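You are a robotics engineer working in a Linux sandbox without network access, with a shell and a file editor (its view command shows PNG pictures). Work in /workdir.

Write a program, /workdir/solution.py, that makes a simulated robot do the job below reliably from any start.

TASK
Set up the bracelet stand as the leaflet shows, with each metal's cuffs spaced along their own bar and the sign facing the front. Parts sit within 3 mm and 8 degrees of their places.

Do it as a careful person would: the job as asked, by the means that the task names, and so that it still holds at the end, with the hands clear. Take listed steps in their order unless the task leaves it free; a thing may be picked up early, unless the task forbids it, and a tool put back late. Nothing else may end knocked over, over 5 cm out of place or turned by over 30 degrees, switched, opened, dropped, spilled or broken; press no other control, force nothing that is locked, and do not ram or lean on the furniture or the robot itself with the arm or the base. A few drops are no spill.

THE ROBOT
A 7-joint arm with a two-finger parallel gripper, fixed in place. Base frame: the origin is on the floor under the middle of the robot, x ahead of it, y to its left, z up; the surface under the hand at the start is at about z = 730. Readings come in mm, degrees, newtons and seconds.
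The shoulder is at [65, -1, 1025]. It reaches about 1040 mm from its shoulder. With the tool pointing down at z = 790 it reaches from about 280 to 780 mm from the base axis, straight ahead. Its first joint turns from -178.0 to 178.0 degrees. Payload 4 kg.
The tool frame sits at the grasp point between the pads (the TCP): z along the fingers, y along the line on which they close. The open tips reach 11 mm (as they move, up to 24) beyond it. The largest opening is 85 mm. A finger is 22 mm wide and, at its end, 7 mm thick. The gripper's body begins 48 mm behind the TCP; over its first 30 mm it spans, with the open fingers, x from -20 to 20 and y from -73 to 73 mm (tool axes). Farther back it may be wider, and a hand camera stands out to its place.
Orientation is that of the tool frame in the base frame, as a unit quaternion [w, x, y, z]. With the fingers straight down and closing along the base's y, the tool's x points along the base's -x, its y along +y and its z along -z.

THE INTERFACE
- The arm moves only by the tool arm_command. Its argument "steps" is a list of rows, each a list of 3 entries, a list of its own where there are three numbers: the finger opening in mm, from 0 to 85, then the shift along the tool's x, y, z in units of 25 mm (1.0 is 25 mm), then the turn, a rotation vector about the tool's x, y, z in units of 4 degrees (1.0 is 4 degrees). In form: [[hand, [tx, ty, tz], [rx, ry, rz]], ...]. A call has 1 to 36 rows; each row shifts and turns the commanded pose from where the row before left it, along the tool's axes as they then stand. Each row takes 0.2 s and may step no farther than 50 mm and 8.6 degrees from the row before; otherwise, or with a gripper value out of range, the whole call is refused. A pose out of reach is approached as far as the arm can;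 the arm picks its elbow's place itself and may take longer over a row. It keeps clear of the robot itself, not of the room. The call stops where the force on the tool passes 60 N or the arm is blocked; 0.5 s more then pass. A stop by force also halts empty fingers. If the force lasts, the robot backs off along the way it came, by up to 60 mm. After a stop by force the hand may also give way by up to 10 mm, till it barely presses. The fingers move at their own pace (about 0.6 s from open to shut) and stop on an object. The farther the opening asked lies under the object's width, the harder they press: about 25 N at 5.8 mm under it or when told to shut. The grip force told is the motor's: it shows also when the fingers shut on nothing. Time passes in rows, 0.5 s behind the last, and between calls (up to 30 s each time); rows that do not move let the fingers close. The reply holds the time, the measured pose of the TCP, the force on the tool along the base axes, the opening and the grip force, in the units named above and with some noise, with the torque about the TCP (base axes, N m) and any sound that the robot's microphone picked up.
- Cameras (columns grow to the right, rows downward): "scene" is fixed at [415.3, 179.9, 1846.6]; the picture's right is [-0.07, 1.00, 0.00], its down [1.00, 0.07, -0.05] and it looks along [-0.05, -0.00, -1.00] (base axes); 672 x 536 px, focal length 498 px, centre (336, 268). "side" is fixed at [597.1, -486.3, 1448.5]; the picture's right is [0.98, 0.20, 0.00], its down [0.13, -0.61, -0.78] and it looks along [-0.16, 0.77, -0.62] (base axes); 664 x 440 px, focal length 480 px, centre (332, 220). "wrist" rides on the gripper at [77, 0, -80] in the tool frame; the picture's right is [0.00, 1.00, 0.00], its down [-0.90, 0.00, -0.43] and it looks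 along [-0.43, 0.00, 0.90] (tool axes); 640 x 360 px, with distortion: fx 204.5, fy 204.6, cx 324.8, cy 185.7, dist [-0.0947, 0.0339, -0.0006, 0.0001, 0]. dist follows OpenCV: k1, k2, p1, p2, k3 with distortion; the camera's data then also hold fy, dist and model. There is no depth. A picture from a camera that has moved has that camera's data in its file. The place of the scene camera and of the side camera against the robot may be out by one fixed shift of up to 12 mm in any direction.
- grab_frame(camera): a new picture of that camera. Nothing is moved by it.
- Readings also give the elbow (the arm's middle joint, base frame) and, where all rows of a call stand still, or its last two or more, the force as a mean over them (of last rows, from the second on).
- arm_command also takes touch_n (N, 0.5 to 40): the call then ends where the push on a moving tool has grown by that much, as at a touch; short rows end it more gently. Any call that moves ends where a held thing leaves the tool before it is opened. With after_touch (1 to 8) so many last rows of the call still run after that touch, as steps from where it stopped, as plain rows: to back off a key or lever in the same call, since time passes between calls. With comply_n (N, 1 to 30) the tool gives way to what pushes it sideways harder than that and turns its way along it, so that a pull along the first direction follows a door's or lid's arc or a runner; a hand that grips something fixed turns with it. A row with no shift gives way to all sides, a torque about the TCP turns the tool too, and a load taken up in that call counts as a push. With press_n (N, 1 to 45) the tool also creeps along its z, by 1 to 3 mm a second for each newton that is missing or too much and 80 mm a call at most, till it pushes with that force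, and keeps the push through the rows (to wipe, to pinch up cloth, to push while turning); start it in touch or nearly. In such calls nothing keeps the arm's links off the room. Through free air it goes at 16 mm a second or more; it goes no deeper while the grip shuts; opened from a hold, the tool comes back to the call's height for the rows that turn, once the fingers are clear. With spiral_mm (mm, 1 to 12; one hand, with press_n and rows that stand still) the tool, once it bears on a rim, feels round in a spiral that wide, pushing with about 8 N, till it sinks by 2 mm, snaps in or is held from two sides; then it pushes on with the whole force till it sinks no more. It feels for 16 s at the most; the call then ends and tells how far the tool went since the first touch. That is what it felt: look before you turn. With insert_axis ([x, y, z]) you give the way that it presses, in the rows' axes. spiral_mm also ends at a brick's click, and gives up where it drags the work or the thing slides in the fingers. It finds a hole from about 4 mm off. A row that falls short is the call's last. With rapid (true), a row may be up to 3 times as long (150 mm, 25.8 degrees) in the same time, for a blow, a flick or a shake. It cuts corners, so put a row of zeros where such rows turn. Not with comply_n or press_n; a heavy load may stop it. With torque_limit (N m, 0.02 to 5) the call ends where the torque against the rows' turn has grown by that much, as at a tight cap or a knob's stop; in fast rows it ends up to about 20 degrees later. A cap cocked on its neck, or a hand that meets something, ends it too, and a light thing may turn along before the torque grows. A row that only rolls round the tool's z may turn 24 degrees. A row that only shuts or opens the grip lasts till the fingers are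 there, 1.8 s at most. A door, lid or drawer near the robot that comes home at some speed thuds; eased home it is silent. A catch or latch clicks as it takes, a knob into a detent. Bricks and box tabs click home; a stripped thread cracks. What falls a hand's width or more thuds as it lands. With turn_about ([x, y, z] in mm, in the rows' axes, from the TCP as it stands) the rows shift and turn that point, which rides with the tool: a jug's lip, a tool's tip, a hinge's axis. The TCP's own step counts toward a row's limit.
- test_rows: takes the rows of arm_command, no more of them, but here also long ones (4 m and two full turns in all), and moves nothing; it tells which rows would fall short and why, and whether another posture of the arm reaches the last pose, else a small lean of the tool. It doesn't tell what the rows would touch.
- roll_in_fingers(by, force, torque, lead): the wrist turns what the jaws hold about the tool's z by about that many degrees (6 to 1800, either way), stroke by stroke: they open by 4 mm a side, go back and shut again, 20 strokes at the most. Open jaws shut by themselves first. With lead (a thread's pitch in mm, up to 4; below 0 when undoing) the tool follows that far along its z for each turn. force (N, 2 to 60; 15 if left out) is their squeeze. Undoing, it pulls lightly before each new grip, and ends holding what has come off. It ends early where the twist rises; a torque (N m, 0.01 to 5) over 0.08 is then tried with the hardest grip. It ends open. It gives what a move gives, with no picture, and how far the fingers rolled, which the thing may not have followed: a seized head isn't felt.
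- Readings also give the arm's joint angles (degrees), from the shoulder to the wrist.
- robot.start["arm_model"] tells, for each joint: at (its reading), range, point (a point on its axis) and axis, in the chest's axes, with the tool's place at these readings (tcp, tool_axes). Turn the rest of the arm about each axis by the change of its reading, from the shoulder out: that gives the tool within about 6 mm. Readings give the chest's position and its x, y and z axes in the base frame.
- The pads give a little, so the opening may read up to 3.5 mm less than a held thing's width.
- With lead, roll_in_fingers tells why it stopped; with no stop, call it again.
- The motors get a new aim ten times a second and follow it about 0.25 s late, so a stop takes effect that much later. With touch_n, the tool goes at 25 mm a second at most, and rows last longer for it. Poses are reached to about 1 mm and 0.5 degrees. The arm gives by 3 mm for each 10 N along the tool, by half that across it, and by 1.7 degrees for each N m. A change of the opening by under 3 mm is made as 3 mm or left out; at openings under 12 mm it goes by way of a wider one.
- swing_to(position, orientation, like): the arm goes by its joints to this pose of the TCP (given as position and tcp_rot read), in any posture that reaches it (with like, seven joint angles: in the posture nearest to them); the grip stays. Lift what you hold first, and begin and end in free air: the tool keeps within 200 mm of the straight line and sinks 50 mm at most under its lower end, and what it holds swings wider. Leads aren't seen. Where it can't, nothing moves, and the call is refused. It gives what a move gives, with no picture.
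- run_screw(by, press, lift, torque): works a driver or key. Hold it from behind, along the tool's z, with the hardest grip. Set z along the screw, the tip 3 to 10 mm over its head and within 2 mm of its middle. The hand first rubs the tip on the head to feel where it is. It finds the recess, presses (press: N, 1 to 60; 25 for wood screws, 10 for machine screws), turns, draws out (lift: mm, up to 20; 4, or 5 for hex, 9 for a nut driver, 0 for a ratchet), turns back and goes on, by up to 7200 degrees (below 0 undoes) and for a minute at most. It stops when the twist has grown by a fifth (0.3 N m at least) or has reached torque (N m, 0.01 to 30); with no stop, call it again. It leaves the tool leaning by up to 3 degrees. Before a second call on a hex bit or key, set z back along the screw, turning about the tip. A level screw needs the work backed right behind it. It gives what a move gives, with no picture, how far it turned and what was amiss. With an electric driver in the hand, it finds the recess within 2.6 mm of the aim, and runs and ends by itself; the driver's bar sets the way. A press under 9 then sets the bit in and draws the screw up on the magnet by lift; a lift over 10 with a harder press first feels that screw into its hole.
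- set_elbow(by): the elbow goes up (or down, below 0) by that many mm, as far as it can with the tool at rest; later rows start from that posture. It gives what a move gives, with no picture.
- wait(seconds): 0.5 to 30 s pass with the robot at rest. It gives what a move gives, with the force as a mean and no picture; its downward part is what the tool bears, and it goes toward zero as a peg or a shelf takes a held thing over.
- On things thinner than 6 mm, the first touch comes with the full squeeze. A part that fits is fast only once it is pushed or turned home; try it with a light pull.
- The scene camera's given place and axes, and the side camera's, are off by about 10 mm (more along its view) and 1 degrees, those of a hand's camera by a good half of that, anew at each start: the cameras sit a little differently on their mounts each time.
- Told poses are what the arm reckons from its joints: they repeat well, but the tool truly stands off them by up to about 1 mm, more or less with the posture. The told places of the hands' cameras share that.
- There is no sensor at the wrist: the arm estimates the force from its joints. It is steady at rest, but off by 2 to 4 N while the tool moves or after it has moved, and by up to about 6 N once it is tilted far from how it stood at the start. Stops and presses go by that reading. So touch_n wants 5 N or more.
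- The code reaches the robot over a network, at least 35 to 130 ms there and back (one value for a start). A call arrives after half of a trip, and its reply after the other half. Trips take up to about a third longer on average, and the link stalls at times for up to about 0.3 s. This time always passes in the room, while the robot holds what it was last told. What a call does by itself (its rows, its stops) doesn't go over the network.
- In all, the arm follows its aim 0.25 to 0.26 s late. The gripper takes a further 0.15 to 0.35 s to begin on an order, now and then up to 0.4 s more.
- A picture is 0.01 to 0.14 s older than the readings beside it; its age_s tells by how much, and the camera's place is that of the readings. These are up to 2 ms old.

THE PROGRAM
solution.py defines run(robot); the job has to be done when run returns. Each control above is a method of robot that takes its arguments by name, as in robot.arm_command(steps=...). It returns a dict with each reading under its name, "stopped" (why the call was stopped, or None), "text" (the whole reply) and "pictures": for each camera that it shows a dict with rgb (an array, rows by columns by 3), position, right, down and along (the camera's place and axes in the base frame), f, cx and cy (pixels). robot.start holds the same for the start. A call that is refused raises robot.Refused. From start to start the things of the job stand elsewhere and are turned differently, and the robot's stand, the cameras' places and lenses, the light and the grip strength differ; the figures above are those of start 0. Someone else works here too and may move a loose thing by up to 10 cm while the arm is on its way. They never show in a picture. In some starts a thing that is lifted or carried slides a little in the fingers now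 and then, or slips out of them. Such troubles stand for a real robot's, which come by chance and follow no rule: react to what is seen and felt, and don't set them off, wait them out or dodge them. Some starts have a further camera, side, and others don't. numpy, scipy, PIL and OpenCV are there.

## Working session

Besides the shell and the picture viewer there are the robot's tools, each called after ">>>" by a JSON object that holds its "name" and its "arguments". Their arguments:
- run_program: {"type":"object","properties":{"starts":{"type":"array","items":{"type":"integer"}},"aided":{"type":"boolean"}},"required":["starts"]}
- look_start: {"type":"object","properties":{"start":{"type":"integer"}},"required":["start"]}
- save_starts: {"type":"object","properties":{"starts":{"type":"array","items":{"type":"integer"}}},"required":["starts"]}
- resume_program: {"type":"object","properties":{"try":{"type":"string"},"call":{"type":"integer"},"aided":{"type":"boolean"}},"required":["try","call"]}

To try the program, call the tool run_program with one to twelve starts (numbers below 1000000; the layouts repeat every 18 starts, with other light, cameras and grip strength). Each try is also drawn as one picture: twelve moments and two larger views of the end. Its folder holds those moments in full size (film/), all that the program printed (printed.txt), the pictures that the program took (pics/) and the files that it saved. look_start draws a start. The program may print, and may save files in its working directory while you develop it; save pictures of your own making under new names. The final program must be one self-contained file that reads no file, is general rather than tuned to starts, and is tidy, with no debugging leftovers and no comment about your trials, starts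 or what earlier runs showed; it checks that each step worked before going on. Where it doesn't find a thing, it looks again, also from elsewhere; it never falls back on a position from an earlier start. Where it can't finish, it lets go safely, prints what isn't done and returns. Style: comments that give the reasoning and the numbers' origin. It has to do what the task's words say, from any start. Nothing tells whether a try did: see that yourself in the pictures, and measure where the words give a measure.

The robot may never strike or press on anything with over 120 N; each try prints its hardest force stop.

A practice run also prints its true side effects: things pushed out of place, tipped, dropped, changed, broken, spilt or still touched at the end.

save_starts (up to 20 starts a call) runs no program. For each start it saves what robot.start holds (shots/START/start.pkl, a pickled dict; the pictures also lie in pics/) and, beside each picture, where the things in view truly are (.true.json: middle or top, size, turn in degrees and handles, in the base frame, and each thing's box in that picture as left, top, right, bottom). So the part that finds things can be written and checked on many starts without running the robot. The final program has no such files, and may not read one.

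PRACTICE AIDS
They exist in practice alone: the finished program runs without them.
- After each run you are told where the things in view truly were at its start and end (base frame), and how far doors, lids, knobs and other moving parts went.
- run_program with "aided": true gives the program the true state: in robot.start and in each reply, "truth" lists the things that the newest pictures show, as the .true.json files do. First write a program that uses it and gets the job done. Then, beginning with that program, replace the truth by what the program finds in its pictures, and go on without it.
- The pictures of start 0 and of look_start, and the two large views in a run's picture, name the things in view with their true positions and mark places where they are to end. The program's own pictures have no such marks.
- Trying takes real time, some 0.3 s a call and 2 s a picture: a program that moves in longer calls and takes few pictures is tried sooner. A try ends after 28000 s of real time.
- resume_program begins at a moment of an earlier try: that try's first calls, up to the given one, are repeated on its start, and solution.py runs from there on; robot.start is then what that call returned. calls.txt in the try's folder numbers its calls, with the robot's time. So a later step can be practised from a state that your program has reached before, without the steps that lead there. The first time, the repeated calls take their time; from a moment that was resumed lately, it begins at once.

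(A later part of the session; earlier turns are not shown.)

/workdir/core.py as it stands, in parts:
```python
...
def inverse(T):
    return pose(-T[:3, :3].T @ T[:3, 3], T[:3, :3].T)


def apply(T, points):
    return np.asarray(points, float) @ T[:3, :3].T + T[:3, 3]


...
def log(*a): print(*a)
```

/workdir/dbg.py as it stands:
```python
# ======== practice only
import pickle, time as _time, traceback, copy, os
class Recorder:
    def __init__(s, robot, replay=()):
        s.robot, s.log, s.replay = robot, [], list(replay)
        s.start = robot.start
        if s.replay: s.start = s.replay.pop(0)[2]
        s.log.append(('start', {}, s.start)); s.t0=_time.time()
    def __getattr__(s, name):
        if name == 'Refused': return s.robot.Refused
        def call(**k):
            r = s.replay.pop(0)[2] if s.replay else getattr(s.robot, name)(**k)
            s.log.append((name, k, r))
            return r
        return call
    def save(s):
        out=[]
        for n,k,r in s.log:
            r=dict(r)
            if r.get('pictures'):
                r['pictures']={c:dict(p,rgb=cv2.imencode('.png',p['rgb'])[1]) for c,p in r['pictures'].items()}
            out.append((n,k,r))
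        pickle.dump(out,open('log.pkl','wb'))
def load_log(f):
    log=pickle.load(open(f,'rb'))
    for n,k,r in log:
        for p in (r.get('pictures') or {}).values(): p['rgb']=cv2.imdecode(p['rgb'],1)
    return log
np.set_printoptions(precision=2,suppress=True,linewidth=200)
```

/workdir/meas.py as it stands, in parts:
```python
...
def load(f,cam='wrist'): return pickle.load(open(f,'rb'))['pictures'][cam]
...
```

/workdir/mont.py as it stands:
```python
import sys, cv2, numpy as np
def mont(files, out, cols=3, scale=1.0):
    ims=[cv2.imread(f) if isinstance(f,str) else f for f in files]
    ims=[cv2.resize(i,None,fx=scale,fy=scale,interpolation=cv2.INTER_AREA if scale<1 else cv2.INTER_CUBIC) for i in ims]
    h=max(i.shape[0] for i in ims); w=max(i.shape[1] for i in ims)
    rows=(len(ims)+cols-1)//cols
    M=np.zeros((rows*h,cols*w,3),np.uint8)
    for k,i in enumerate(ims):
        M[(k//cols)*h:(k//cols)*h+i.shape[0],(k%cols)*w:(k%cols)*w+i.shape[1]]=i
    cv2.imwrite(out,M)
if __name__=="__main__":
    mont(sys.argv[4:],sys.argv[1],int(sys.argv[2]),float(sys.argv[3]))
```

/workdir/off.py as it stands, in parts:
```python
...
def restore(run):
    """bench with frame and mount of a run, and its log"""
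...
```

>>> {"name": "run_program", "arguments": {"starts": [23,26,30,19,22,29,24,27]}}

```text
start 23: the program ran to its end; ended at 147 s after 53 calls; force stops 0; side effects: none; picture: runs/014_start23/film.png
truly, at the start (base frame, mm): stepped side middle [491.0, 184.0, 811.0], turned -90.0 degrees; stepped side middle [491.0, 136.0, 811.0], turned -90.0 degrees; velvet bar middle [481.0, 84.0, 751.0], turned 0.0 degrees; velvet bar middle [481.0, 29.0, 751.0], turned 0.0 degrees; velvet bar middle [481.0, -26.0, 751.0], turned 0.0 degrees; copper cuff middle [451.0, -528.0, 776.0], turned -90.0 degrees; copper cuff middle [351.0, -480.0, 776.0], turned -90.0 degrees; copper cuff middle [551.0, -576.0, 776.0], turned -90.0 degrees; brass cuff middle [351.0, -576.0, 776.0], turned -90.0 degrees; brass cuff middle [451.0, -480.0, 776.0], turned -90.0 degrees; brass cuff middle [551.0, -528.0, 776.0], turned -90.0 degrees; aluminium cuff middle [551.0, -480.0, 776.0], turned -90.0 degrees; aluminium cuff middle [451.0, -576.0, 776.0], turned -90.0 degrees; aluminium cuff middle [351.0, -528.0, 776.0], turned -90.0 degrees; shop sign middle [319.0, 44.0, 760.0], turned -90.0 degrees; ring post middle [590.0, -177.0, 776.0], turned -14.0 degrees
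truly, at the end (base frame, mm): stepped side middle [491.0, 184.0, 811.0], turned -90.0 degrees; stepped side middle [491.0, 136.0, 811.0], turned -90.0 degrees; velvet bar middle [481.0, 84.0, 751.0], turned 0.0 degrees; velvet bar middle [481.0, 29.0, 751.0], turned 0.0 degrees; velvet bar middle [481.0, -26.0, 751.0], turned 0.0 degrees; copper cuff middle [451.0, -528.0, 776.0], turned -90.0 degrees; copper cuff middle [351.0, -480.0, 776.0], turned -90.0 degrees; copper cuff middle [551.0, -576.0, 776.0], turned -90.0 degrees; brass cuff middle [351.0, -576.0, 776.0], turned -90.0 degrees; brass cuff middle [451.0, -480.0, 776.0], turned -90.0 degrees; brass cuff middle [551.0, -528.0, 776.0], turned -90.0 degrees; aluminium cuff middle [551.0, -480.0, 776.0], turned -90.0 degrees; aluminium cuff middle [451.0, -576.0, 776.0], turned -90.0 degrees; aluminium cuff middle [351.0, -528.0, 776.0], turned -90.0 degrees; shop sign middle [319.0, 44.0, 760.0], turned -90.0 degrees; ring post middle [590.0, -177.0, 776.0], turned -14.0 degrees
Traceback (most recent call last):
  File "solution.py", line 1758, in run
    try: _run(REC)
         ~~~~^^^^^
  File "solution.py", line 1713, in run
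    for step in survey(bench):
                ~~~~~~^^^^^^^
  File "solution.py", line 1660, in survey
    rings.sort(key=lambda ring: -ring.colour[1])
    ~~~~~~~~~~^^^^^^^^^^^^^^^^^^^^^^^^^^^^^^^^^^
  File "solution.py", line 1660, in <lambda>
    rings.sort(key=lambda ring: -ring.colour[1])
                                 ~~~~~~~~~~~^^^
TypeError: 'NoneType' object is not subscriptable

start 26: the program ran to its end; ended at 553 s after 253 calls; force stops 0; side effects: none; picture: runs/014_start26/film.png
truly, at the start (base frame, mm): stepped side middle [252.0, 513.0, 811.0], turned -45.0 degrees; stepped side middle [286.0, 479.0, 811.0], turned -45.0 degrees; velvet bar middle [316.0, 435.0, 751.0], turned 45.0 degrees; velvet bar middle [355.0, 396.0, 751.0], turned 45.0 degrees; velvet bar middle [394.0, 357.0, 751.0], turned 45.0 degrees; copper cuff middle [728.0, -19.0, 776.0], turned -45.0 degrees; copper cuff middle [623.0, -56.0, 776.0], turned -45.0 degrees; copper cuff middle [832.0, 18.0, 776.0], turned -45.0 degrees; brass cuff middle [691.0, -124.0, 776.0], turned -45.0 degrees; brass cuff middle [694.0, 15.0, 776.0], turned -45.0 degrees; brass cuff middle [798.0, 52.0, 776.0], turned -45.0 degrees; aluminium cuff middle [764.0, 86.0, 776.0], turned -45.0 degrees; aluminium cuff middle [762.0, -53.0, 776.0], turned -45.0 degrees; aluminium cuff middle [657.0, -90.0, 776.0], turned -45.0 degrees; shop sign middle [230.0, 292.0, 760.0], turned -45.0 degrees; ring post middle [631.0, 3.0, 776.0], turned 48.0 degrees
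truly, at the end (base frame, mm): stepped side middle [391.0, 266.0, 816.0], turned -46.0 degrees; stepped side middle [529.0, 121.0, 816.0], turned -46.0 degrees; velvet bar middle [505.0, 235.0, 878.0], turned -46.0 degrees; velvet bar middle [460.0, 193.0, 848.0], turned -46.0 degrees; velvet bar middle [415.0, 151.0, 818.0], turned -46.0 degrees; copper cuff middle [713.0, -28.0, 776.0], turned -47.0 degrees; copper cuff middle [608.0, -63.0, 776.0], turned -46.0 degrees; copper cuff middle [819.0, 6.0, 776.0], turned -47.0 degrees; brass cuff middle [674.0, -132.0, 776.0], turned -47.0 degrees; brass cuff middle [680.0, 6.0, 776.0], turned -46.0 degrees; brass cuff middle [785.0, 41.0, 776.0], turned -47.0 degrees; aluminium cuff middle [505.0, 236.0, 865.0], turned -46.0 degrees; aluminium cuff middle [468.0, 275.0, 865.0], turned -47.0 degrees; aluminium cuff middle [646.0, -102.0, 774.0], turned -40.0 degrees; shop sign middle [223.0, 294.0, 760.0], turned -46.0 degrees; ring post middle [617.0, -4.0, 776.0], turned 47.0 degrees
the aluminium cuff slipped out of the fingers
there is no room to grip the aluminium cuff
not done: aluminium cuff

start 30: the program ran to its end; ended at 1159 s after 498 calls; force stops 0; side effects: none; picture: runs/014_start30/film.png
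truly, at the start (base frame, mm): stepped side middle [441.0, 284.0, 811.0], turned -90.0 degrees; stepped side middle [441.0, 236.0, 811.0], turned -90.0 degrees; velvet bar middle [431.0, 184.0, 751.0], turned 0.0 degrees; velvet bar middle [431.0, 129.0, 751.0], turned 0.0 degrees; velvet bar middle [431.0, 74.0, 751.0], turned 0.0 degrees; copper cuff middle [401.0, -428.0, 776.0], turned -90.0 degrees; copper cuff middle [301.0, -380.0, 776.0], turned -90.0 degrees; copper cuff middle [501.0, -476.0, 776.0], turned -90.0 degrees; brass cuff middle [301.0, -476.0, 776.0], turned -90.0 degrees; brass cuff middle [401.0, -380.0, 776.0], turned -90.0 degrees; brass cuff middle [501.0, -428.0, 776.0], turned -90.0 degrees; aluminium cuff middle [501.0, -380.0, 776.0], turned -90.0 degrees; aluminium cuff middle [401.0, -476.0, 776.0], turned -90.0 degrees; aluminium cuff middle [301.0, -428.0, 776.0], turned -90.0 degrees; shop sign middle [269.0, 144.0, 760.0], turned -90.0 degrees; ring post middle [546.0, -40.0, 776.0], turned -157.0 degrees
truly, at the end (base frame, mm): stepped side middle [323.0, -64.0, 768.0], turned -73.0 degrees; stepped side middle [392.0, -263.0, 761.0], turned 172.0 degrees; velvet bar middle [462.0, -229.0, 778.0], turned -58.0 degrees; velvet bar middle [377.0, -203.0, 778.0], turned -68.0 degrees; velvet bar middle [297.0, -208.0, 777.0], turned -75.0 degrees; copper cuff middle [298.0, -205.0, 779.0], turned -76.0 degrees; copper cuff middle [283.0, -151.0, 777.0], turned -79.0 degrees; copper cuff middle [391.0, -421.0, 766.0], turned -40.0 degrees; brass cuff middle [357.0, -167.0, 779.0], turned -55.0 degrees; brass cuff middle [372.0, -197.0, 779.0], turned -62.0 degrees; brass cuff middle [398.0, -255.0, 784.0], turned -62.0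 degrees; aluminium cuff middle [466.0, -242.0, 794.0], turned 113.0 degrees; aluminium cuff middle [401.0, -129.0, 763.0], turned -74.0 degrees; aluminium cuff middle [548.0, -224.0, 736.0], turned -29.0 degrees; shop sign middle [248.0, 143.0, 760.0], turned -97.0 degrees; ring post middle [498.0, -75.0, 776.0], turned -164.0 degrees
the copper cuff slipped out of the fingers
the copper cuff slipped out of the fingers
the post is nowhere to be seen
not done: copper cuff

start 19: the program ran to its end; ended at 747 s after 212 calls; force stops 0; side effects: none; picture: runs/014_start19/film.png
truly, at the start (base frame, mm): stepped side middle [252.0, 583.0, 811.0], turned -45.0 degrees; stepped side middle [286.0, 549.0, 811.0], turned -45.0 degrees; velvet bar middle [316.0, 506.0, 751.0], turned 45.0 degrees; velvet bar middle [355.0, 467.0, 751.0], turned 45.0 degrees; velvet bar middle [394.0, 428.0, 751.0], turned 45.0 degrees; copper cuff middle [728.0, 52.0, 776.0], turned -45.0 degrees; copper cuff middle [623.0, 15.0, 776.0], turned -45.0 degrees; copper cuff middle [832.0, 88.0, 776.0], turned -45.0 degrees; brass cuff middle [691.0, -53.0, 776.0], turned -45.0 degrees; brass cuff middle [694.0, 86.0, 776.0], turned -45.0 degrees; brass cuff middle [798.0, 122.0, 776.0], turned -45.0 degrees; aluminium cuff middle [764.0, 156.0, 776.0], turned -45.0 degrees; aluminium cuff middle [762.0, 18.0, 776.0], turned -45.0 degrees; aluminium cuff middle [657.0, -19.0, 776.0], turned -45.0 degrees; shop sign middle [230.0, 363.0, 760.0], turned -45.0 degrees; ring post middle [375.0, 148.0, 767.0], turned -104.0 degrees
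truly, at the end (base frame, mm): stepped side middle [252.0, 584.0, 811.0], turned -45.0 degrees; stepped side middle [540.0, 196.0, 816.0], turned -45.0 degrees; velvet bar middle [316.0, 506.0, 751.0], turned 45.0 degrees; velvet bar middle [355.0, 467.0, 751.0], turned 45.0 degrees; velvet bar middle [394.0, 428.0, 751.0], turned 45.0 degrees; copper cuff middle [728.0, 52.0, 776.0], turned -45.0 degrees; copper cuff middle [623.0, 15.0, 776.0], turned -45.0 degrees; copper cuff middle [832.0, 88.0, 776.0], turned -45.0 degrees; brass cuff middle [691.0, -53.0, 776.0], turned -45.0 degrees; brass cuff middle [694.0, 86.0, 776.0], turned -45.0 degrees; brass cuff middle [798.0, 122.0, 776.0], turned -45.0 degrees; aluminium cuff middle [764.0, 156.0, 776.0], turned -45.0 degrees; aluminium cuff middle [762.0, 18.0, 776.0], turned -45.0 degrees; aluminium cuff middle [657.0, -19.0, 776.0], turned -45.0 degrees; shop sign middle [230.0, 363.0, 760.0], turned -45.0 degrees; ring post middle [375.0, 148.0, 767.0], turned -104.0 degrees
the side slipped out of the fingers
the side is nowhere to be seen
not done: side

start 22: the program ran to its end; ended at 593 s after 326 calls; force stops 0; side effects: display post is still touched; picture: runs/014_start22/film.png
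truly, at the start (base frame, mm): stepped side middle [182.0, 654.0, 811.0], turned -45.0 degrees; stepped side middle [216.0, 620.0, 811.0], turned -45.0 degrees; velvet bar middle [245.0, 576.0, 751.0], turned 45.0 degrees; velvet bar middle [284.0, 537.0, 751.0], turned 45.0 degrees; velvet bar middle [323.0, 499.0, 751.0], turned 45.0 degrees; copper cuff middle [657.0, 122.0, 776.0], turned -45.0 degrees; copper cuff middle [552.0, 86.0, 776.0], turned -45.0 degrees; copper cuff middle [762.0, 159.0, 776.0], turned -45.0 degrees; brass cuff middle [620.0, 18.0, 776.0], turned -45.0 degrees; brass cuff middle [623.0, 156.0, 776.0], turned -45.0 degrees; brass cuff middle [728.0, 193.0, 776.0], turned -45.0 degrees; aluminium cuff middle [694.0, 227.0, 776.0], turned -45.0 degrees; aluminium cuff middle [691.0, 88.0, 776.0], turned -45.0 degrees; aluminium cuff middle [586.0, 52.0, 776.0], turned -45.0 degrees; shop sign middle [159.0, 433.0, 760.0], turned -45.0 degrees; ring post middle [416.0, 105.0, 767.0], turned -86.0 degrees
truly, at the end (base frame, mm): stepped side middle [328.0, 408.0, 816.0], turned -45.0 degrees; stepped side middle [470.0, 267.0, 816.0], turned -45.0 degrees; velvet bar middle [443.0, 381.0, 878.0], turned -45.0 degrees; velvet bar middle [398.0, 338.0, 848.0], turned -45.0 degrees; velvet bar middle [355.0, 294.0, 818.0], turned -45.0 degrees; copper cuff middle [356.0, 294.0, 805.0], turned -45.0 degrees; copper cuff middle [315.0, 332.0, 805.0], turned -45.0 degrees; copper cuff middle [394.0, 255.0, 805.0], turned -45.0 degrees; brass cuff middle [359.0, 374.0, 835.0], turned -44.0 degrees; brass cuff middle [399.0, 337.0, 835.0], turned -44.0 degrees; brass cuff middle [437.0, 299.0, 835.0], turned -45.0 degrees; aluminium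 cuff middle [482.0, 343.0, 865.0], turned -44.0 degrees; aluminium cuff middle [443.0, 382.0, 865.0], turned -45.0 degrees; aluminium cuff middle [404.0, 420.0, 865.0], turned -45.0 degrees; shop sign middle [159.0, 433.0, 760.0], turned -45.0 degrees; ring post middle [479.0, 198.0, 825.0], turned -144.0 degrees
the post does not go into its place
not done: post

start 29: the program did not end by itself; ended at 65 s after 28 calls; force stops 0; side effects: none; picture: runs/014_start29/film.png
truly, at the start (base frame, mm): stepped side middle [441.0, 184.0, 811.0], turned -90.0 degrees; stepped side middle [441.0, 136.0, 811.0], turned -90.0 degrees; velvet bar middle [431.0, 84.0, 751.0], turned 0.0 degrees; velvet bar middle [431.0, 29.0, 751.0], turned 0.0 degrees; velvet bar middle [431.0, -26.0, 751.0], turned 0.0 degrees; copper cuff middle [401.0, -528.0, 776.0], turned -90.0 degrees; copper cuff middle [301.0, -480.0, 776.0], turned -90.0 degrees; copper cuff middle [501.0, -576.0, 776.0], turned -90.0 degrees; brass cuff middle [301.0, -576.0, 776.0], turned -90.0 degrees; brass cuff middle [401.0, -480.0, 776.0], turned -90.0 degrees; brass cuff middle [501.0, -528.0, 776.0], turned -90.0 degrees; aluminium cuff middle [501.0, -480.0, 776.0], turned -90.0 degrees; aluminium cuff middle [401.0, -576.0, 776.0], turned -90.0 degrees; aluminium cuff middle [301.0, -528.0, 776.0], turned -90.0 degrees; shop sign middle [269.0, 44.0, 760.0], turned -90.0 degrees; ring post middle [589.0, 3.0, 767.0], turned 102.0 degrees
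truly, at the end (base frame, mm): stepped side middle [441.0, 184.0, 811.0], turned -90.0 degrees; stepped side middle [441.0, 136.0, 811.0], turned -90.0 degrees; velvet bar middle [431.0, 84.0, 751.0], turned 0.0 degrees; velvet bar middle [431.0, 29.0, 751.0], turned 0.0 degrees; velvet bar middle [431.0, -26.0, 751.0], turned 0.0 degrees; copper cuff middle [401.0, -528.0, 776.0], turned -90.0 degrees; copper cuff middle [301.0, -480.0, 776.0], turned -90.0 degrees; copper cuff middle [501.0, -576.0, 776.0], turned -90.0 degrees; brass cuff middle [301.0, -576.0, 776.0], turned -90.0 degrees; brass cuff middle [401.0, -480.0, 776.0], turned -90.0 degrees; brass cuff middle [501.0, -528.0, 776.0], turned -90.0 degrees; aluminium cuff middle [501.0, -480.0, 776.0], turned -90.0 degrees; aluminium cuff middle [401.0, -576.0, 776.0], turned -90.0 degrees; aluminium cuff middle [301.0, -528.0, 776.0], turned -90.0 degrees; shop sign middle [269.0, 44.0, 760.0], turned -90.0 degrees; ring post middle [589.0, 3.0, 767.0], turned 102.0 degrees

start 24: the program ran to its end; ended at 286 s after 104 calls; force stops 0; side effects: none; picture: runs/014_start24/film.png
truly, at the start (base frame, mm): stepped side middle [441.0, 284.0, 811.0], turned -90.0 degrees; stepped side middle [441.0, 236.0, 811.0], turned -90.0 degrees; velvet bar middle [431.0, 184.0, 751.0], turned 0.0 degrees; velvet bar middle [431.0, 129.0, 751.0], turned 0.0 degrees; velvet bar middle [431.0, 74.0, 751.0], turned 0.0 degrees; copper cuff middle [401.0, -428.0, 776.0], turned -90.0 degrees; copper cuff middle [301.0, -380.0, 776.0], turned -90.0 degrees; copper cuff middle [501.0, -476.0, 776.0], turned -90.0 degrees; brass cuff middle [301.0, -476.0, 776.0], turned -90.0 degrees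; brass cuff middle [401.0, -380.0, 776.0], turned -90.0 degrees; brass cuff middle [501.0, -428.0, 776.0], turned -90.0 degrees; aluminium cuff middle [501.0, -380.0, 776.0], turned -90.0 degrees; aluminium cuff middle [401.0, -476.0, 776.0], turned -90.0 degrees; aluminium cuff middle [301.0, -428.0, 776.0], turned -90.0 degrees; shop sign middle [269.0, 144.0, 760.0], turned -90.0 degrees; ring post middle [532.0, -329.0, 776.0], turned 55.0 degrees
truly, at the end (base frame, mm): stepped side middle [441.0, 284.0, 811.0], turned -90.0 degrees; stepped side middle [441.0, 236.0, 811.0], turned -90.0 degrees; velvet bar middle [431.0, 184.0, 751.0], turned 0.0 degrees; velvet bar middle [431.0, 129.0, 751.0], turned 0.0 degrees; velvet bar middle [431.0, 74.0, 751.0], turned 0.0 degrees; copper cuff middle [401.0, -428.0, 776.0], turned -90.0 degrees; copper cuff middle [301.0, -380.0, 776.0], turned -90.0 degrees; copper cuff middle [501.0, -476.0, 776.0], turned -90.0 degrees; brass cuff middle [301.0, -476.0, 776.0], turned -90.0 degrees; brass cuff middle [401.0, -380.0, 776.0], turned -90.0 degrees; brass cuff middle [501.0, -428.0, 776.0], turned -90.0 degrees; aluminium cuff middle [501.0, -380.0, 776.0], turned -90.0 degrees; aluminium cuff middle [401.0, -476.0, 776.0], turned -90.0 degrees; aluminium cuff middle [301.0, -428.0, 776.0], turned -90.0 degrees; shop sign middle [269.0, 144.0, 760.0], turned -90.0 degrees; ring post middle [532.0, -329.0, 776.0], turned 55.0 degrees
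Traceback (most recent call last):
  File "solution.py", line 1758, in run
    try: _run(REC)
         ~~~~^^^^^
  File "solution.py", line 1713, in run
    for step in survey(bench):
                ~~~~~~^^^^^^^
  File "solution.py", line 1660, in survey
    rings.sort(key=lambda ring: -ring.colour[1])
    ~~~~~~~~~~^^^^^^^^^^^^^^^^^^^^^^^^^^^^^^^^^^
  File "solution.py", line 1660, in <lambda>
    rings.sort(key=lambda ring: -ring.colour[1])
                                 ~~~~~~~~~~~^^^
TypeError: 'NoneType' object is not subscriptable

start 27: the program ran to its end; ended at 103 s after 36 calls; force stops 0; side effects: none; picture: runs/014_start27/film.png
truly, at the start (base frame, mm): stepped side middle [217.0, 619.0, 811.0], turned -45.0 degrees; stepped side middle [251.0, 585.0, 811.0], turned -45.0 degrees; velvet bar middle [281.0, 541.0, 751.0], turned 45.0 degrees; velvet bar middle [320.0, 502.0, 751.0], turned 45.0 degrees; velvet bar middle [359.0, 463.0, 751.0], turned 45.0 degrees; copper cuff middle [692.0, 87.0, 776.0], turned -45.0 degrees; copper cuff middle [588.0, 50.0, 776.0], turned -45.0 degrees; copper cuff middle [797.0, 124.0, 776.0], turned -45.0 degrees; brass cuff middle [655.0, -18.0, 776.0], turned -45.0 degrees; brass cuff middle [658.0, 121.0, 776.0], turned -45.0 degrees; brass cuff middle [763.0, 158.0, 776.0], turned -45.0 degrees; aluminium cuff middle [729.0, 192.0, 776.0], turned -45.0 degrees; aluminium cuff middle [726.0, 53.0, 776.0], turned -45.0 degrees; aluminium cuff middle [622.0, 16.0, 776.0], turned -45.0 degrees; shop sign middle [194.0, 398.0, 760.0], turned -45.0 degrees; ring post middle [510.0, 560.0, 767.0], turned 20.0 degrees
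truly, at the end (base frame, mm): stepped side middle [217.0, 619.0, 811.0], turned -45.0 degrees; stepped side middle [251.0, 585.0, 811.0], turned -45.0 degrees; velvet bar middle [281.0, 541.0, 751.0], turned 45.0 degrees; velvet bar middle [320.0, 502.0, 751.0], turned 45.0 degrees; velvet bar middle [359.0, 463.0, 751.0], turned 45.0 degrees; copper cuff middle [692.0, 87.0, 776.0], turned -45.0 degrees; copper cuff middle [588.0, 50.0, 776.0], turned -45.0 degrees; copper cuff middle [797.0, 124.0, 776.0], turned -45.0 degrees; brass cuff middle [655.0, -18.0, 776.0], turned -45.0 degrees; brass cuff middle [658.0, 121.0, 776.0], turned -45.0 degrees; brass cuff middle [763.0, 158.0, 776.0], turned -45.0 degrees; aluminium cuff middle [729.0, 192.0, 776.0], turned -45.0 degrees; aluminium cuff middle [726.0, 53.0, 776.0], turned -45.0 degrees; aluminium cuff middle [622.0, 16.0, 776.0], turned -45.0 degrees; shop sign middle [194.0, 398.0, 760.0], turned -45.0 degrees; ring post middle [510.0, 560.0, 767.0], turned 20.0 degrees
Traceback (most recent call last):
  File "solution.py", line 1758, in run
    try: _run(REC)
         ~~~~^^^^^
  File "solution.py", line 1713, in run
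    for step in survey(bench):
                ~~~~~~^^^^^^^
  File "solution.py", line 1654, in survey
    search(bench, part, views, WORK_AREA, 42 if part is post else 12)
    ~~~~~~^^^^^^^^^^^^^^^^^^^^^^^^^^^^^^^^^^^^^^^^^^^^^^^^^^^^^^^^^^^
  File "solution.py", line 1332, in search
    if any(alike > 0.2 and confirm(bench, part, T, leans) for T, alike in found[:3]):
       ~~~^^^^^^^^^^^^^^^^^^^^^^^^^^^^^^^^^^^^^^^^^^^^^^^^^^^^^^^^^^^^^^^^^^^^^^^^^^
  File "solution.py", line 1332, in <genexpr>
    if any(alike > 0.2 and confirm(bench, part, T, leans) for T, alike in found[:3]):
                           ~~~~~~~^^^^^^^^^^^^^^^^^^^^^^^
  File "solution.py", line 1311, in confirm
    views = look_around(bench, middle, 125 + 0.7 * shape.radius, (90, 210, -30))
  File "solution.py", line 1223, in look_around
    return [bench.look() for yaw in yaws if bench.visit(near_views(bench, target, distance, yaw))]
                                            ~~~~~~~~~~~^^^^^^^^^^^^^^^^^^^^^^^^^^^^^^^^^^^^^^^^^^
  File "solution.py", line 972, in visit
    self.travel(T)
    ~~~~~~~~~~~^^^
  File "solution.py", line 958, in travel
    lifted, *across, _ = self.route(goal)
                         ~~~~~~~~~~^^^^^^
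  File "solution.py", line 953, in route
    raise Trouble("there is no clear way for the hand")
<run_path>.Trouble: there is no clear way for the hand
```

```bash
cd /workdir; for s in 23 24 27 29; do echo == $s; cut -c1-230 runs/014_start$s/log.txt; done; ls runs/014_start29; cat runs/014_start29/printed.txt; tail -3 runs/014_start29/calls.txt | cut -c1-200
```

```text
== 23
[20] survey 0.96 [ 420.84 -192.96  756.87    0.09    0.01  -90.01] [-0.18 -1.34 -0.91  0.62  0.26  0.34]
[20]   search post (0,) [([-16.0, 169.0, 19.0], np.float64(0.59)), ([193.0, 136.0, 6.0], np.float64(0.18)), ([-168.0, 159.0, 4.0], np.float64(0.04)), ([581.0, -164.0, -10.0], np.float64(0.01))]
[29]   confirm post [-15.92 169.09  -5.     0.    -0.    27.51] 0.89 0.52 3 0.0
[29]   search ring (0, 35, 60, 90) [([195.0, 135.0, -13.0], np.float64(0.66)), ([270.0, -165.0, -26.0], np.float64(0.39)), ([-23.0, 168.0, -10.0], np.float64(0.36)), ([-340.0, -114.0, -11.0], np.float64(0.29))]
[41]   confirm ring [193.97 135.   -14.    -0.     0.    -1.05] 0.76 0.54 3 -0.0
[41]   search ring (0, 35, 60, 90) [([270.0, -165.0, -26.0], np.float64(0.39)), ([-23.0, 168.0, -10.0], np.float64(0.36)), ([194.0, 136.0, -17.0], np.float64(0.31)), ([-340.0, -114.0, -11.0], np.float64(0.29))]
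[53]   confirm ring [ 270.8  -162.91  -23.     -0.     -0.      3.19] 0.72 0.49 3 -0.0
== 24
[19] survey 0.96 [370.16 -93.2  756.51  -0.1    0.08 -89.94] [ 3.22 -0.4  -3.85  0.49  0.2   0.23]
[19]   search post (0,) [([236.0, 161.0, 20.0], np.float64(0.64)), ([75.0, 128.0, 21.0], np.float64(0.16)), ([423.0, 166.0, 24.0], np.float64(0.11)), ([582.0, -162.0, -12.0], np.float64(0.03))]
[28]   confirm post [236.14 161.18  -5.     0.    -0.    74.07] 0.85 0.54 3 0.0
[28]   search ring (0, 35, 60, 90) [([79.0, 130.0, -17.0], np.float64(0.56)), ([430.0, 170.0, -18.0], np.float64(0.4)), ([231.0, 157.0, -9.0], np.float64(0.32)), ([112.0, 155.0, -21.0], np.float64(0.23))]
[37]   confirm ring [ 92.87 129.15  -6.65  23.83  58.41 -40.41] 0.16 0.07 3 -0.2
[47]   confirm ring [429.49 169.37 -14.     0.     0.    -1.07] 0.67 0.63 3 -0.0
[47]   search ring (0, 35, 60, 90) [([79.0, 130.0, -17.0], np.float64(0.56)), ([231.0, 157.0, -9.0], np.float64(0.32)), ([-30.0, -175.0, -20.0], np.float64(0.25)), ([47.0, 223.0, -14.0], np.float64(0.23))]
[59]   confirm ring [ 90.49 115.72  -3.65   6.38  64.74  -2.42] 0.16 0.06 3 2.7
[70]   confirm ring [236.73 169.25 -20.2    1.65  -3.84   0.01] 0.65 0.07 3 -4.5
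[80]   confirm ring [ -17.31 -183.77  -23.     -0.     -0.     -0.64] 0.16 0.05 3 0.0
[95]   search ring (0, 35, 60, 90) [([110.0, 119.0, -9.0], np.float64(0.5)), ([-339.0, -107.0, -5.0], np.float64(0.33)), ([239.0, 168.0, -21.0], np.float64(0.3)), ([429.0, 264.0, 18.0], np.float64(0.28))]
[104]   confirm ring [106.72 118.64 -14.    -0.    -0.    -0.2 ] 0.76 0.59 3 -0.0
== 27
[18] survey 0.95 [433.75 303.05 757.06   0.12   0.06 -45.02] [-4.45 -1.72  4.77 -0.07 -0.04  0.47]
[18]   search post (0,) [([-128.0, 236.0, 9.0], np.float64(0.46)), ([518.0, 90.0, 8.0], np.float64(0.09)), ([258.0, 209.0, 6.0], np.float64(0.07)), ([581.0, 35.0, -10.0], np.float64(0.06))]
[25]   confirm post [-128.4   235.22  -14.      0.     -0.     91.39] 0.72 0.43 3 0.0
[25]   search ring (0, 35, 60, 90) [([260.0, 212.0, -24.0], np.float64(0.53)), ([522.0, 92.0, -25.0], np.float64(0.48)), ([-123.0, 233.0, -25.0], np.float64(0.41)), ([210.0, 320.0, -23.0], np.float64(0.34))]
[36]   confirm ring [260.23 211.15 -23.    -0.     0.     1.47] 0.8 0.55 3 -0.0
[36]   search ring (0, 35, 60, 90) [([522.0, 92.0, -25.0], np.float64(0.48)), ([-123.0, 233.0, -25.0], np.float64(0.41)), ([210.0, 320.0, -23.0], np.float64(0.34)), ([205.0, 397.0, -20.0], np.float64(0.31))]
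== 29
[18] survey 0.96 [ 370.92 -193.26  756.05    0.01   -0.01  -89.98] [ -1.74   0.28 -12.94   0.01   0.04   0.63]
[18]   search post (0,) [([-196.0, 218.0, 10.0], np.float64(0.44)), ([-58.0, 169.0, 9.0], np.float64(0.16)), ([120.0, 187.0, 9.0], np.float64(0.06)), ([-169.0, 159.0, 4.0], np.float64(0.03))]
[28]   confirm post [-195.91  217.72  -14.     -0.      0.    116.01] 0.7 0.4 3 0.0
calls.txt
film
film.png
log.txt
pics
printed.txt
solution.py
26 62.9 s arm_command
27 64.8 s set_elbow
28 64.9 s grab_frame
```

```bash
cd /workdir && for s in 26 19 22; do echo == $s; grep -v "down\|in hand" runs/014_start$s/log.txt | tail -22 | cut -c1-210 ; done
```

```text
== 26
[171]   seat 0 False [-0.12 -0.22 -0.13] [1.9, 1.7, 1.2] [28.4, 33.2, 8.3, 97.1, -4.9, 51.4, -63.2]
[174]   inspect bar [ 0.01  0.02  0.96 -0.03 -0.17 -0.17] 0.97 144 394.0
[174] plan bar 4.7 24 [  0.  62. 121.   0.   0.   0.]
[178] bar at [-277.19   60.24   -6.01   -0.12   -0.15   89.97] moved [ 0.15 -0.13  0.3  -1.45  0.08  0.09] 0.89
[188]   seat 0 False [ 0.19 -0.31  0.34] [0.9, 1.7, 1.4] [30.3, 37.2, 8.2, 82.6, -4.6, 61.7, -66.6]
[191]   inspect bar [ 0.19 -0.28  0.65 -0.   -0.12 -0.13] 0.94 144 419.7
[191] plan aluminium cuff 4.8 13 [-55.   62.  105.8   0.    0.    0. ]
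[194] aluminium cuff at [334.82 -69.89  17.16  -0.04  -0.06  -0.13] moved [ 0.2   0.03 -0.02 -0.    0.21  0.09] 0.92
[200] TROUBLE the aluminium cuff slipped out of the fingers [335.33 -95.85 162.61] 433.2
[211]   stock 0.88 [-3.86 -9.55 -0.61 -0.02 -0.05 -1.27]
[211]   search aluminium cuff (0, 90, 76) [([342.0, -70.0, 18.0], np.float64(0.45)), ([358.0, -70.0, -4.0], np.float64(0.19)), ([222.0, -105.0, -22.0], np.float64(0.16)), ([346.0, -79.0, 63.0], np.float64(0.15)
[222]   confirm aluminium cuff [ 341.84  -71.43   17.23    6.28 -120.85 -127.32] 0.83 0.49 3 0.0
[222]   recheck silver ring [260.7 332.2 -23. ] 0.44 200
[222] plan aluminium cuff 4.8 13 [-55.   62.  105.8   0.    0.    0. ]
[224] aluminium cuff at [382.06  30.04  17.38   0.12   1.67  -0.75] moved [-0.77 -0.    0.02  0.    1.59 -0.92] 0.98
[234]   seat 0 False [ 0.3  -0.37  0.1 ] [2.2, -0.7, 1.6] [20.6, 33.4, -19.6, 96.2, 13.7, 52.9, -2.2]
[237]   inspect aluminium cuff [ 0.51  0.4   0.02 -0.01  1.24 -1.29] 1.0 58 527.5
[237] plan aluminium cuff 4.6 13 [  0.   62.  105.8   0.    0.    0. ]
[240] aluminium cuff at [286.3  130.14  17.14   0.28   0.87  -0.4 ] moved [-0.43 -0.06  0.04  0.    1.08 -0.48] 1.0
[250]   seat 0 False [-0.68  0.96  0.17] [2.0, 0.9, 2.3] [14.6, 34.6, -19.2, 93.9, 13.6, 53.6, 5.2]
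[253]   inspect aluminium cuff [-0.11 -0.26  0.09  0.05  0.01  0.32] 1.0 48 552.8
[253] TROUBLE there is no room to grip the aluminium cuff [ -0.2   36.47 184.51] 552.8
== 19
[84]   search side (0, 180) [([-205.0, 35.0, -24.0], np.float64(0.37)), ([-206.0, 118.0, -26.0], np.float64(0.19)), ([-265.0, 55.0, -24.0], np.float64(0.17)), ([-266.0, 17.0, -18.0], np.float64(0.16))]
[92]   confirm side [-138.09   40.71  -17.03  121.8     0.5  -123.13] 0.18 0.06 3 -7.1
[92]   search side (12, 168) [([-209.0, 18.0, -19.0], np.float64(0.31)), ([-209.0, 85.0, -21.0], np.float64(0.25))]
[101]   confirm side [-141.69   29.53  -17.16   -5.57  -92.19    0.92] 0.32 0.11 3 -5.9
[110]   search side (90, 26, 154) [([-213.0, 20.0, 24.0], np.float64(0.21)), ([-180.0, 68.0, 14.0], np.float64(0.2)), ([-318.0, 21.0, 23.0], np.float64(0.18)), ([-249.0, 55.0, 18.0], np.float64(0.16))]
[119]   confirm side [-204.32  -36.4    26.43  -75.55  -51.74  -52.38] 0.25 0.01 3 -0.9
[119]   search side (42, 58, 74, 106, 122, 138) [([-193.0, 28.0, 43.0], np.float64(0.39)), ([-235.0, 31.0, 56.0], np.float64(0.38)), ([-234.0, 64.0, 54.0], np.float64(0.32)), ([-233.0, 88.0, 53.0], np.float64(0
[137]   confirm side [-232.82  -16.93   52.87  -79.96  -27.44  -28.7 ] 0.25 0.06 3 0.5
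[146]   confirm side [-189.18   62.03  -10.19   -1.39  -31.03   -0.26] 0.23 0.12 3 -4.2
[163]   search side (0, 180) [([265.0, -35.0, -24.0], np.float64(0.11)), ([125.0, 25.0, -24.0], np.float64(0.11)), ([265.0, -10.0, -24.0], np.float64(0.11)), ([-60.0, 5.0, -24.0], np.float64(0.09))]
[163]   search side (12, 168) [([272.0, -34.0, -18.0], np.float64(0.14)), ([281.0, 13.0, -20.0], np.float64(0.11)), ([-74.0, -45.0, 19.0], np.float64(0.1)), ([404.0, 27.0, -5.0], np.float64(0.07))]
[163]   search side (90, 26, 154) [([-319.0, -181.0, 28.0], np.float64(0.24)), ([94.0, -152.0, 53.0], np.float64(0.21)), ([-318.0, -166.0, 53.0], np.float64(0.18)), ([71.0, -175.0, 36.0], np.float64(0.13))]
[172]   confirm side [-324.39 -125.47  -11.3    54.48   47.02  -74.6 ] 0.21 0.09 3 -4.4
[180]   confirm side [  84.28 -141.65   99.06  124.44  128.47   14.33] 0.33 0.06 3 -4.5
[180]   search side (42, 58, 74, 106, 122, 138) [([248.0, -3.0, 25.0], np.float64(0.17)), ([267.0, 31.0, 45.0], np.float64(0.14)), ([243.0, 13.0, 52.0], np.float64(0.07)), ([-333.0, -68.0, 43.0], np.float64(0.0
[196]   search side (0, 180) [([-210.0, 20.0, -24.0], np.float64(0.16)), ([-210.0, -25.0, -24.0], np.float64(0.15)), ([-40.0, 25.0, -24.0], np.float64(0.15)), ([-55.0, 10.0, -24.0], np.float64(0.14))]
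[196]   search side (12, 168) [([112.0, -44.0, 3.0], np.float64(0.08))]
[196]   search side (90, 26, 154) [([53.0, -93.0, 41.0], np.float64(0.22)), ([-68.0, 33.0, 34.0], np.float64(0.18)), ([24.0, -181.0, 28.0], np.float64(0.17)), ([117.0, -58.0, 29.0], np.float64(0.07))]
[205]   confirm side [ 99.88 -87.34  33.91 -11.02 -71.86  19.33] 0.2 0.05 3 -1.9
[205]   search side (42, 58, 74, 106, 122, 138) [([-15.0, 207.0, 49.0], np.float64(0.22)), ([-41.0, 210.0, 50.0], np.float64(0.19)), ([127.0, 215.0, 41.0], np.float64(0.08)), ([237.0, 35.0, 48.0], np.float64(0.
[212]   confirm side [ -5.6  236.24 107.4  116.01 116.74 -17.82] 0.27 0.05 3 4.5
[212] TROUBLE the side is nowhere to be seen [-28.65 209.85 162.2 ] 747.3
== 22
[243]   seat 0 False [-0.37  0.83 -0.14] [-0.4, 1.1, 2.2] [38.8, 32.4, -19.2, 114.1, 17.1, 36.0, -24.0]
[246]   inspect copper cuff [-0.23 -1.22  0.14 -0.03  0.38  0.11] 0.95 55 457.1
[246] plan copper cuff 4.5 13 [  0.  -62.   45.8   0.    0.    0. ]
[250] copper cuff at [334.69  30.12  17.48   0.1    0.57  -0.51] moved [-0.   -0.02 -0.06 -0.    0.19  0.  ] 0.98
[261]   seat 0 False [ 0.88 -0.34 -0.  ] [-0.7, 2.3, 0.6] [31.6, 31.7, -18.0, 115.0, 16.3, 35.5, -15.4]
[264]   inspect copper cuff [ 0.93  0.47 -0.09 -0.06  0.62 -0.25] 0.9 52 486.4
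[264] plan copper cuff 4.5 13 [ 55.  -62.   45.8   0.    0.    0. ]
[268] copper cuff at [382.82 130.22  17.4    0.13   0.34  -0.41] moved [-0.05  0.04 -0.06 -0.    0.24  0.02] 0.98
[279]   seat 0 False [ 0.    0.59 -0.14] [-1.5, -0.6, 3.1] [22.8, 32.4, -19.2, 114.1, 17.4, 35.9, -8.4]
[282]   inspect copper cuff [ 0.36 -0.3   0.    0.    0.42 -0.13] 0.96 54 515.8
[282] plan post 4.7 16.6 [160. -40.   0.  -0.  -0. -90.]
[289]   peg 2 0.63 [(np.float64(19.3), np.float64(0.21), 78), (np.float64(35.8), np.float64(0.32), 88), (np.float64(47.9), np.float64(0.58), 88), (np.float64(48.4), np.float64(0.58), 88), (np.float64(48.7), np.
[292] post at [ 177.17 -153.04  -13.99   -0.05   -0.36   48.74] moved [ 0.28 -0.46  0.1  -0.24 -0.12  0.  ] 0.79
[299]   slid [ 1.61  0.07 -0.16  0.11  2.76  0.03]
[301]   seat 0 False [ 2.69  0.99 11.64] [-0.5, -2.6, 20.8] [30.3, 39.2, 10.9, 99.7, -13.0, 43.5, -43.4]
[308]   seat 1 False [ 0.69  1.62 11.43] [-0.6, -0.7, 18.2] [29.0, 39.2, 8.5, 99.6, -11.2, 43.4, -41.0]
[311]   slid [ 1.89  0.03 -0.46  0.07 -4.39 -0.01]
[313]   seat 2 True [-0.87  0.14 11.78] [-0.1, 1.6, -0.2] [34.4, 38.2, 12.6, 102.3, -10.4, 40.1, -51.7]
[318]   seat 3 False [ 0.92  1.29 11.56] [-0.8, 0.7, 19.5] [32.8, 38.0, 10.2, 102.3, -7.5, 39.4, -42.3]
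[323]   slid [ 1.97 -0.5  -0.29 -0.23  3.67 -0.1 ]
[325]   seat 4 True [ 1.49 -0.54 12.22] [0.5, 0.4, 0.0] [32.4, 39.0, 12.8, 100.4, -14.2, 43.6, -51.2]
[326] TROUBLE the post does not go into its place [154.87 -41.73  79.82] 593.3
```

```bash
cd /workdir && grep -n -B7 -A3 TROUBLE runs/014_start30/log.txt | head -24 | cut -c1-200; cat > /tmp/q.py <<'EOF'
import sys; sys.path.insert(0,'/workdir')
from off import *
b,lg,at=restore(sys.argv[1])
for k in range(int(sys.argv[2]),int(sys.argv[3])):
    n,a,r=lg[k]
    if 'position' in r: print(k,n,len(a.get('steps',[])),r['clock'],apply(inverse(b.frame),r['position']).round(1),r['ft_force'],r['gripper_width'],r['stopped'],r.get('sound'),[l for l in r['text'].split('\n') if 'sound' in l or 'hear' in l])
EOF
cp /tmp/q.py calls.py; python3 calls.py 014_start26 195 202; python3 -c "
import pickle
l=pickle.load(open('runs/014_start26/log.pkl','rb')); print(l[200][2]['text'])"
```

```text
111-[347]   in hand [-0.04  0.27 -0.04 -0.08 -0.72  0.5 ] 0.98 43 12.9
112-[349]   seat 0 False [ 0.05 -0.11  1.54] [-0.1, -1.1, 0.7] [-41.6, 20.1, -23.1, 141.0, 21.8, 21.4, -0.7]
113-[352]   inspect copper cuff [ 0.3  -0.79  0.09  0.06  0.68 -0.38] 0.88 60 683.5
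114-[352] plan copper cuff 4.6 13 [ 55.  -62.   45.8   0.    0.    0. ]
115-[356] copper cuff at [382.72 130.11  17.33   0.03   0.81  -0.35] moved [-0.13 -0.03  0.   -0.    0.86  0.11] 0.98
116-[358]   down False [0.6  0.43 0.04 0.05 0.   0.18] [0.2, -1.4, 0.5] [-58.3, 60.4, -21.8, 59.1, 20.1, 64.5, 37.4]
117-[360]   in hand [-0.65  0.03  0.13  0.02 -0.33  0.02] 0.98 46 12.9
118:[361] TROUBLE the copper cuff slipped out of the fingers [382.67 103.98  86.3 ] 698.3
119-[372]   stock 0.89 [ 0.13  0.37 -0.03 -0.01  0.01 -0.03]
120-[372]   search copper cuff (0, 90, 76) [([383.0, 128.0, 19.0], np.float64(0.57)), ([399.0, 132.0, -12.0], np.float64(0.27)), ([441.0, 168.0, -8.0], np.float64(0.19)), ([367.0, 232.0, -20.0], np.fl
121-[384]   confirm copper cuff [383.3  129.89  17.67 -28.44   0.03  -1.08] 0.8 0.61 3 0.5
--
125-[384]   recheck post [-53.09 175.08  -5.  ] 0.62 104
126-[384]   recheck silver ring [234.91 200.97 -16.56] 0.47 251
127-[384]   recheck brass ring [360.23 196.26 -21.55] 0.58 179
128-[384] plan copper cuff 4.7 13 [287.  -70.   16.8   0.    0.    0. ]
129-[386] copper cuff at [383.11 129.91  17.5  -28.41   0.63  -1.4 ] moved [-0.19  0.1  -0.14  0.03  0.65 -0.16] 0.97
130-[388]   down False [0.04 0.32 0.34 0.18 0.19 0.15] [-0.4, 0.0, 1.5] [-43.2, 71.3, -0.8, 30.8, 12.3, 92.0, 40.0]
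131-[390]   in hand [-0.33  0.02  0.13  0.09 -0.32 -0.16] 0.93 46 12.9
132:[393] TROUBLE the copper cuff slipped out of the fingers [352.26 -15.95 129.63] 790.1
133-[404]   stock 0.17 [19.3  27.37 -0.03 -0.02 -0.06 -4.37]
134-[404]   search copper cuff (0, 90, 76) [([309.0, 16.0, 11.0], np.float64(0.52)), ([276.0, 69.0, -7.0], np.float64(0.16)), ([232.0, 74.0, -16.0], np.float64(0.16)), ([321.0, 63.0, -11.0], np.float6
135-[416]   confirm copper cuff [ 309.03   15.3    10.69   75.85 -149.87  -28.39] 0.8 0.51 3 -0.6
--
195 arm_command 5 427.3 [335.3 -96.5  41.3] [0.5, 0.6, 0.9] 24.9 None None []
196 arm_command 2 428.2 [335.  -96.5  33.2] [1.0, -0.4, 1.5] 24.9 None None []
197 arm_command 1 429.6 [334.9 -96.6  33.1] [1.0, -0.4, 1.3] 12.7 None None []
199 arm_command 7 431.7 [335.9 -96.6  96.4] [0.8, 0.6, -0.6] 12.7 None None []
200 arm_command 5 433.2 [335.8 -96.3 162.5] [2.8, 0.9, -1.1] 0.0 stopped in row 5: the held thing left the tool; the commanded pose is now the measured one None []
201 arm_command 15 436.8 [344.9 -73.5 187.1] [1.0, 1.3, -2.9] 85.1 None None []
clock: 433.2
position: [639.1, -109.4, 918.5]
tcp_rot: [0.004, 0.925, 0.381, 0.002]
ft_force: [2.8, 0.9, -1.1]
moment: [-0.36, 0.32, -0.12]
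gripper_width: 0.0
gripper_force: 23.1
joint angles: [-17.0, 44.3, -13.0, 65.2, 9.7, 71.0, 49.3]
elbow: [338.9, -90.8, 1327.1]
joints allow a turn about the tool's z of: [260.0, -150.0]
chest position: [0.0, -0.1, 1024.7]
chest axes: [[1.0, 0.0, 0.0], [0.0, 1.0, 0.0], [0.0, 0.0, 1.0]]
stopped in row 5: the held thing left the tool; the commanded pose is now the measured one
```

View /workdir/runs/014_start30/film.png

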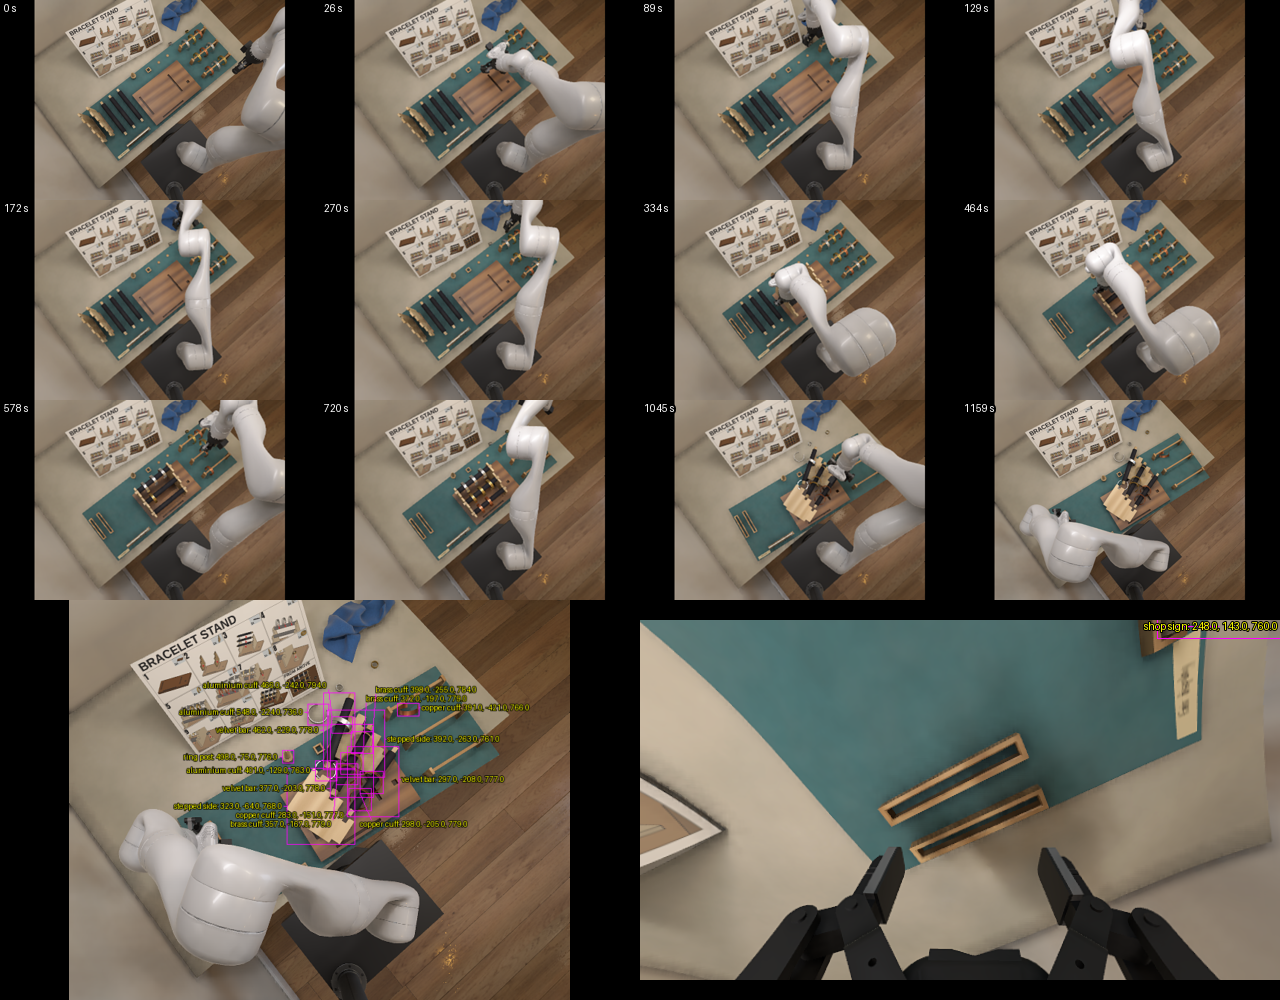

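```bash
cd /workdir && python3 calls.py 014_start30 388 396; cat > pic.py <<'EOF'
import sys,pickle,cv2,numpy as np
from mont import mont
ims=[]
for a in sys.argv[2:]:
    run,ks=a.split(':'); l=pickle.load(open(f'runs/{run}/log.pkl','rb'))
    for k in map(int,ks.split(',')):
        while l[k][0]!='grab_frame': k+=1
        im=cv2.imdecode(list(l[k][2]['pictures'].values())[0]['rgb'],1)[...,::-1].copy()
        cv2.putText(im,f'{run[-7:]} {k}',(4,16),0,0.5,(0,255,255),1); ims.append(im)
n=int(sys.argv[1])
while len(ims)%n: ims.append(ims[0]*0)
cv2.imwrite('v/pic.png',np.vstack([np.hstack(ims[k:k+n]) for k in range(0,len(ims),n)]))
EOF
python3 pic.py 2 014_start30:390,394 014_start26:198,212
```

```text
388 arm_command 2 782.6 [383.3 109.   42.9] [-0.4, 0.0, 1.5] 25.5 None None []
389 arm_command 1 783.9 [383.  109.2  43.5] [-0.6, 0.2, 2.2] 12.9 None None []
391 arm_command 7 786.1 [382.4 109.1  90.5] [3.7, -3.2, -14.4] 12.9 None None []
392 arm_command 2 788.0 [381.3 106.9  92.4] [4.6, -5.4, -15.1] 12.9 None None []
393 arm_command 11 790.1 [352.3 -16.4 129.5] [-0.1, -1.1, 0.8] 0.0 stopped in row 7: the held thing left the tool; the commanded pose is now the measured one None []
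394 arm_command 16 793.9 [350.9   6.8 189.8] [-1.3, -1.0, 0.4] 84.8 None None []
```

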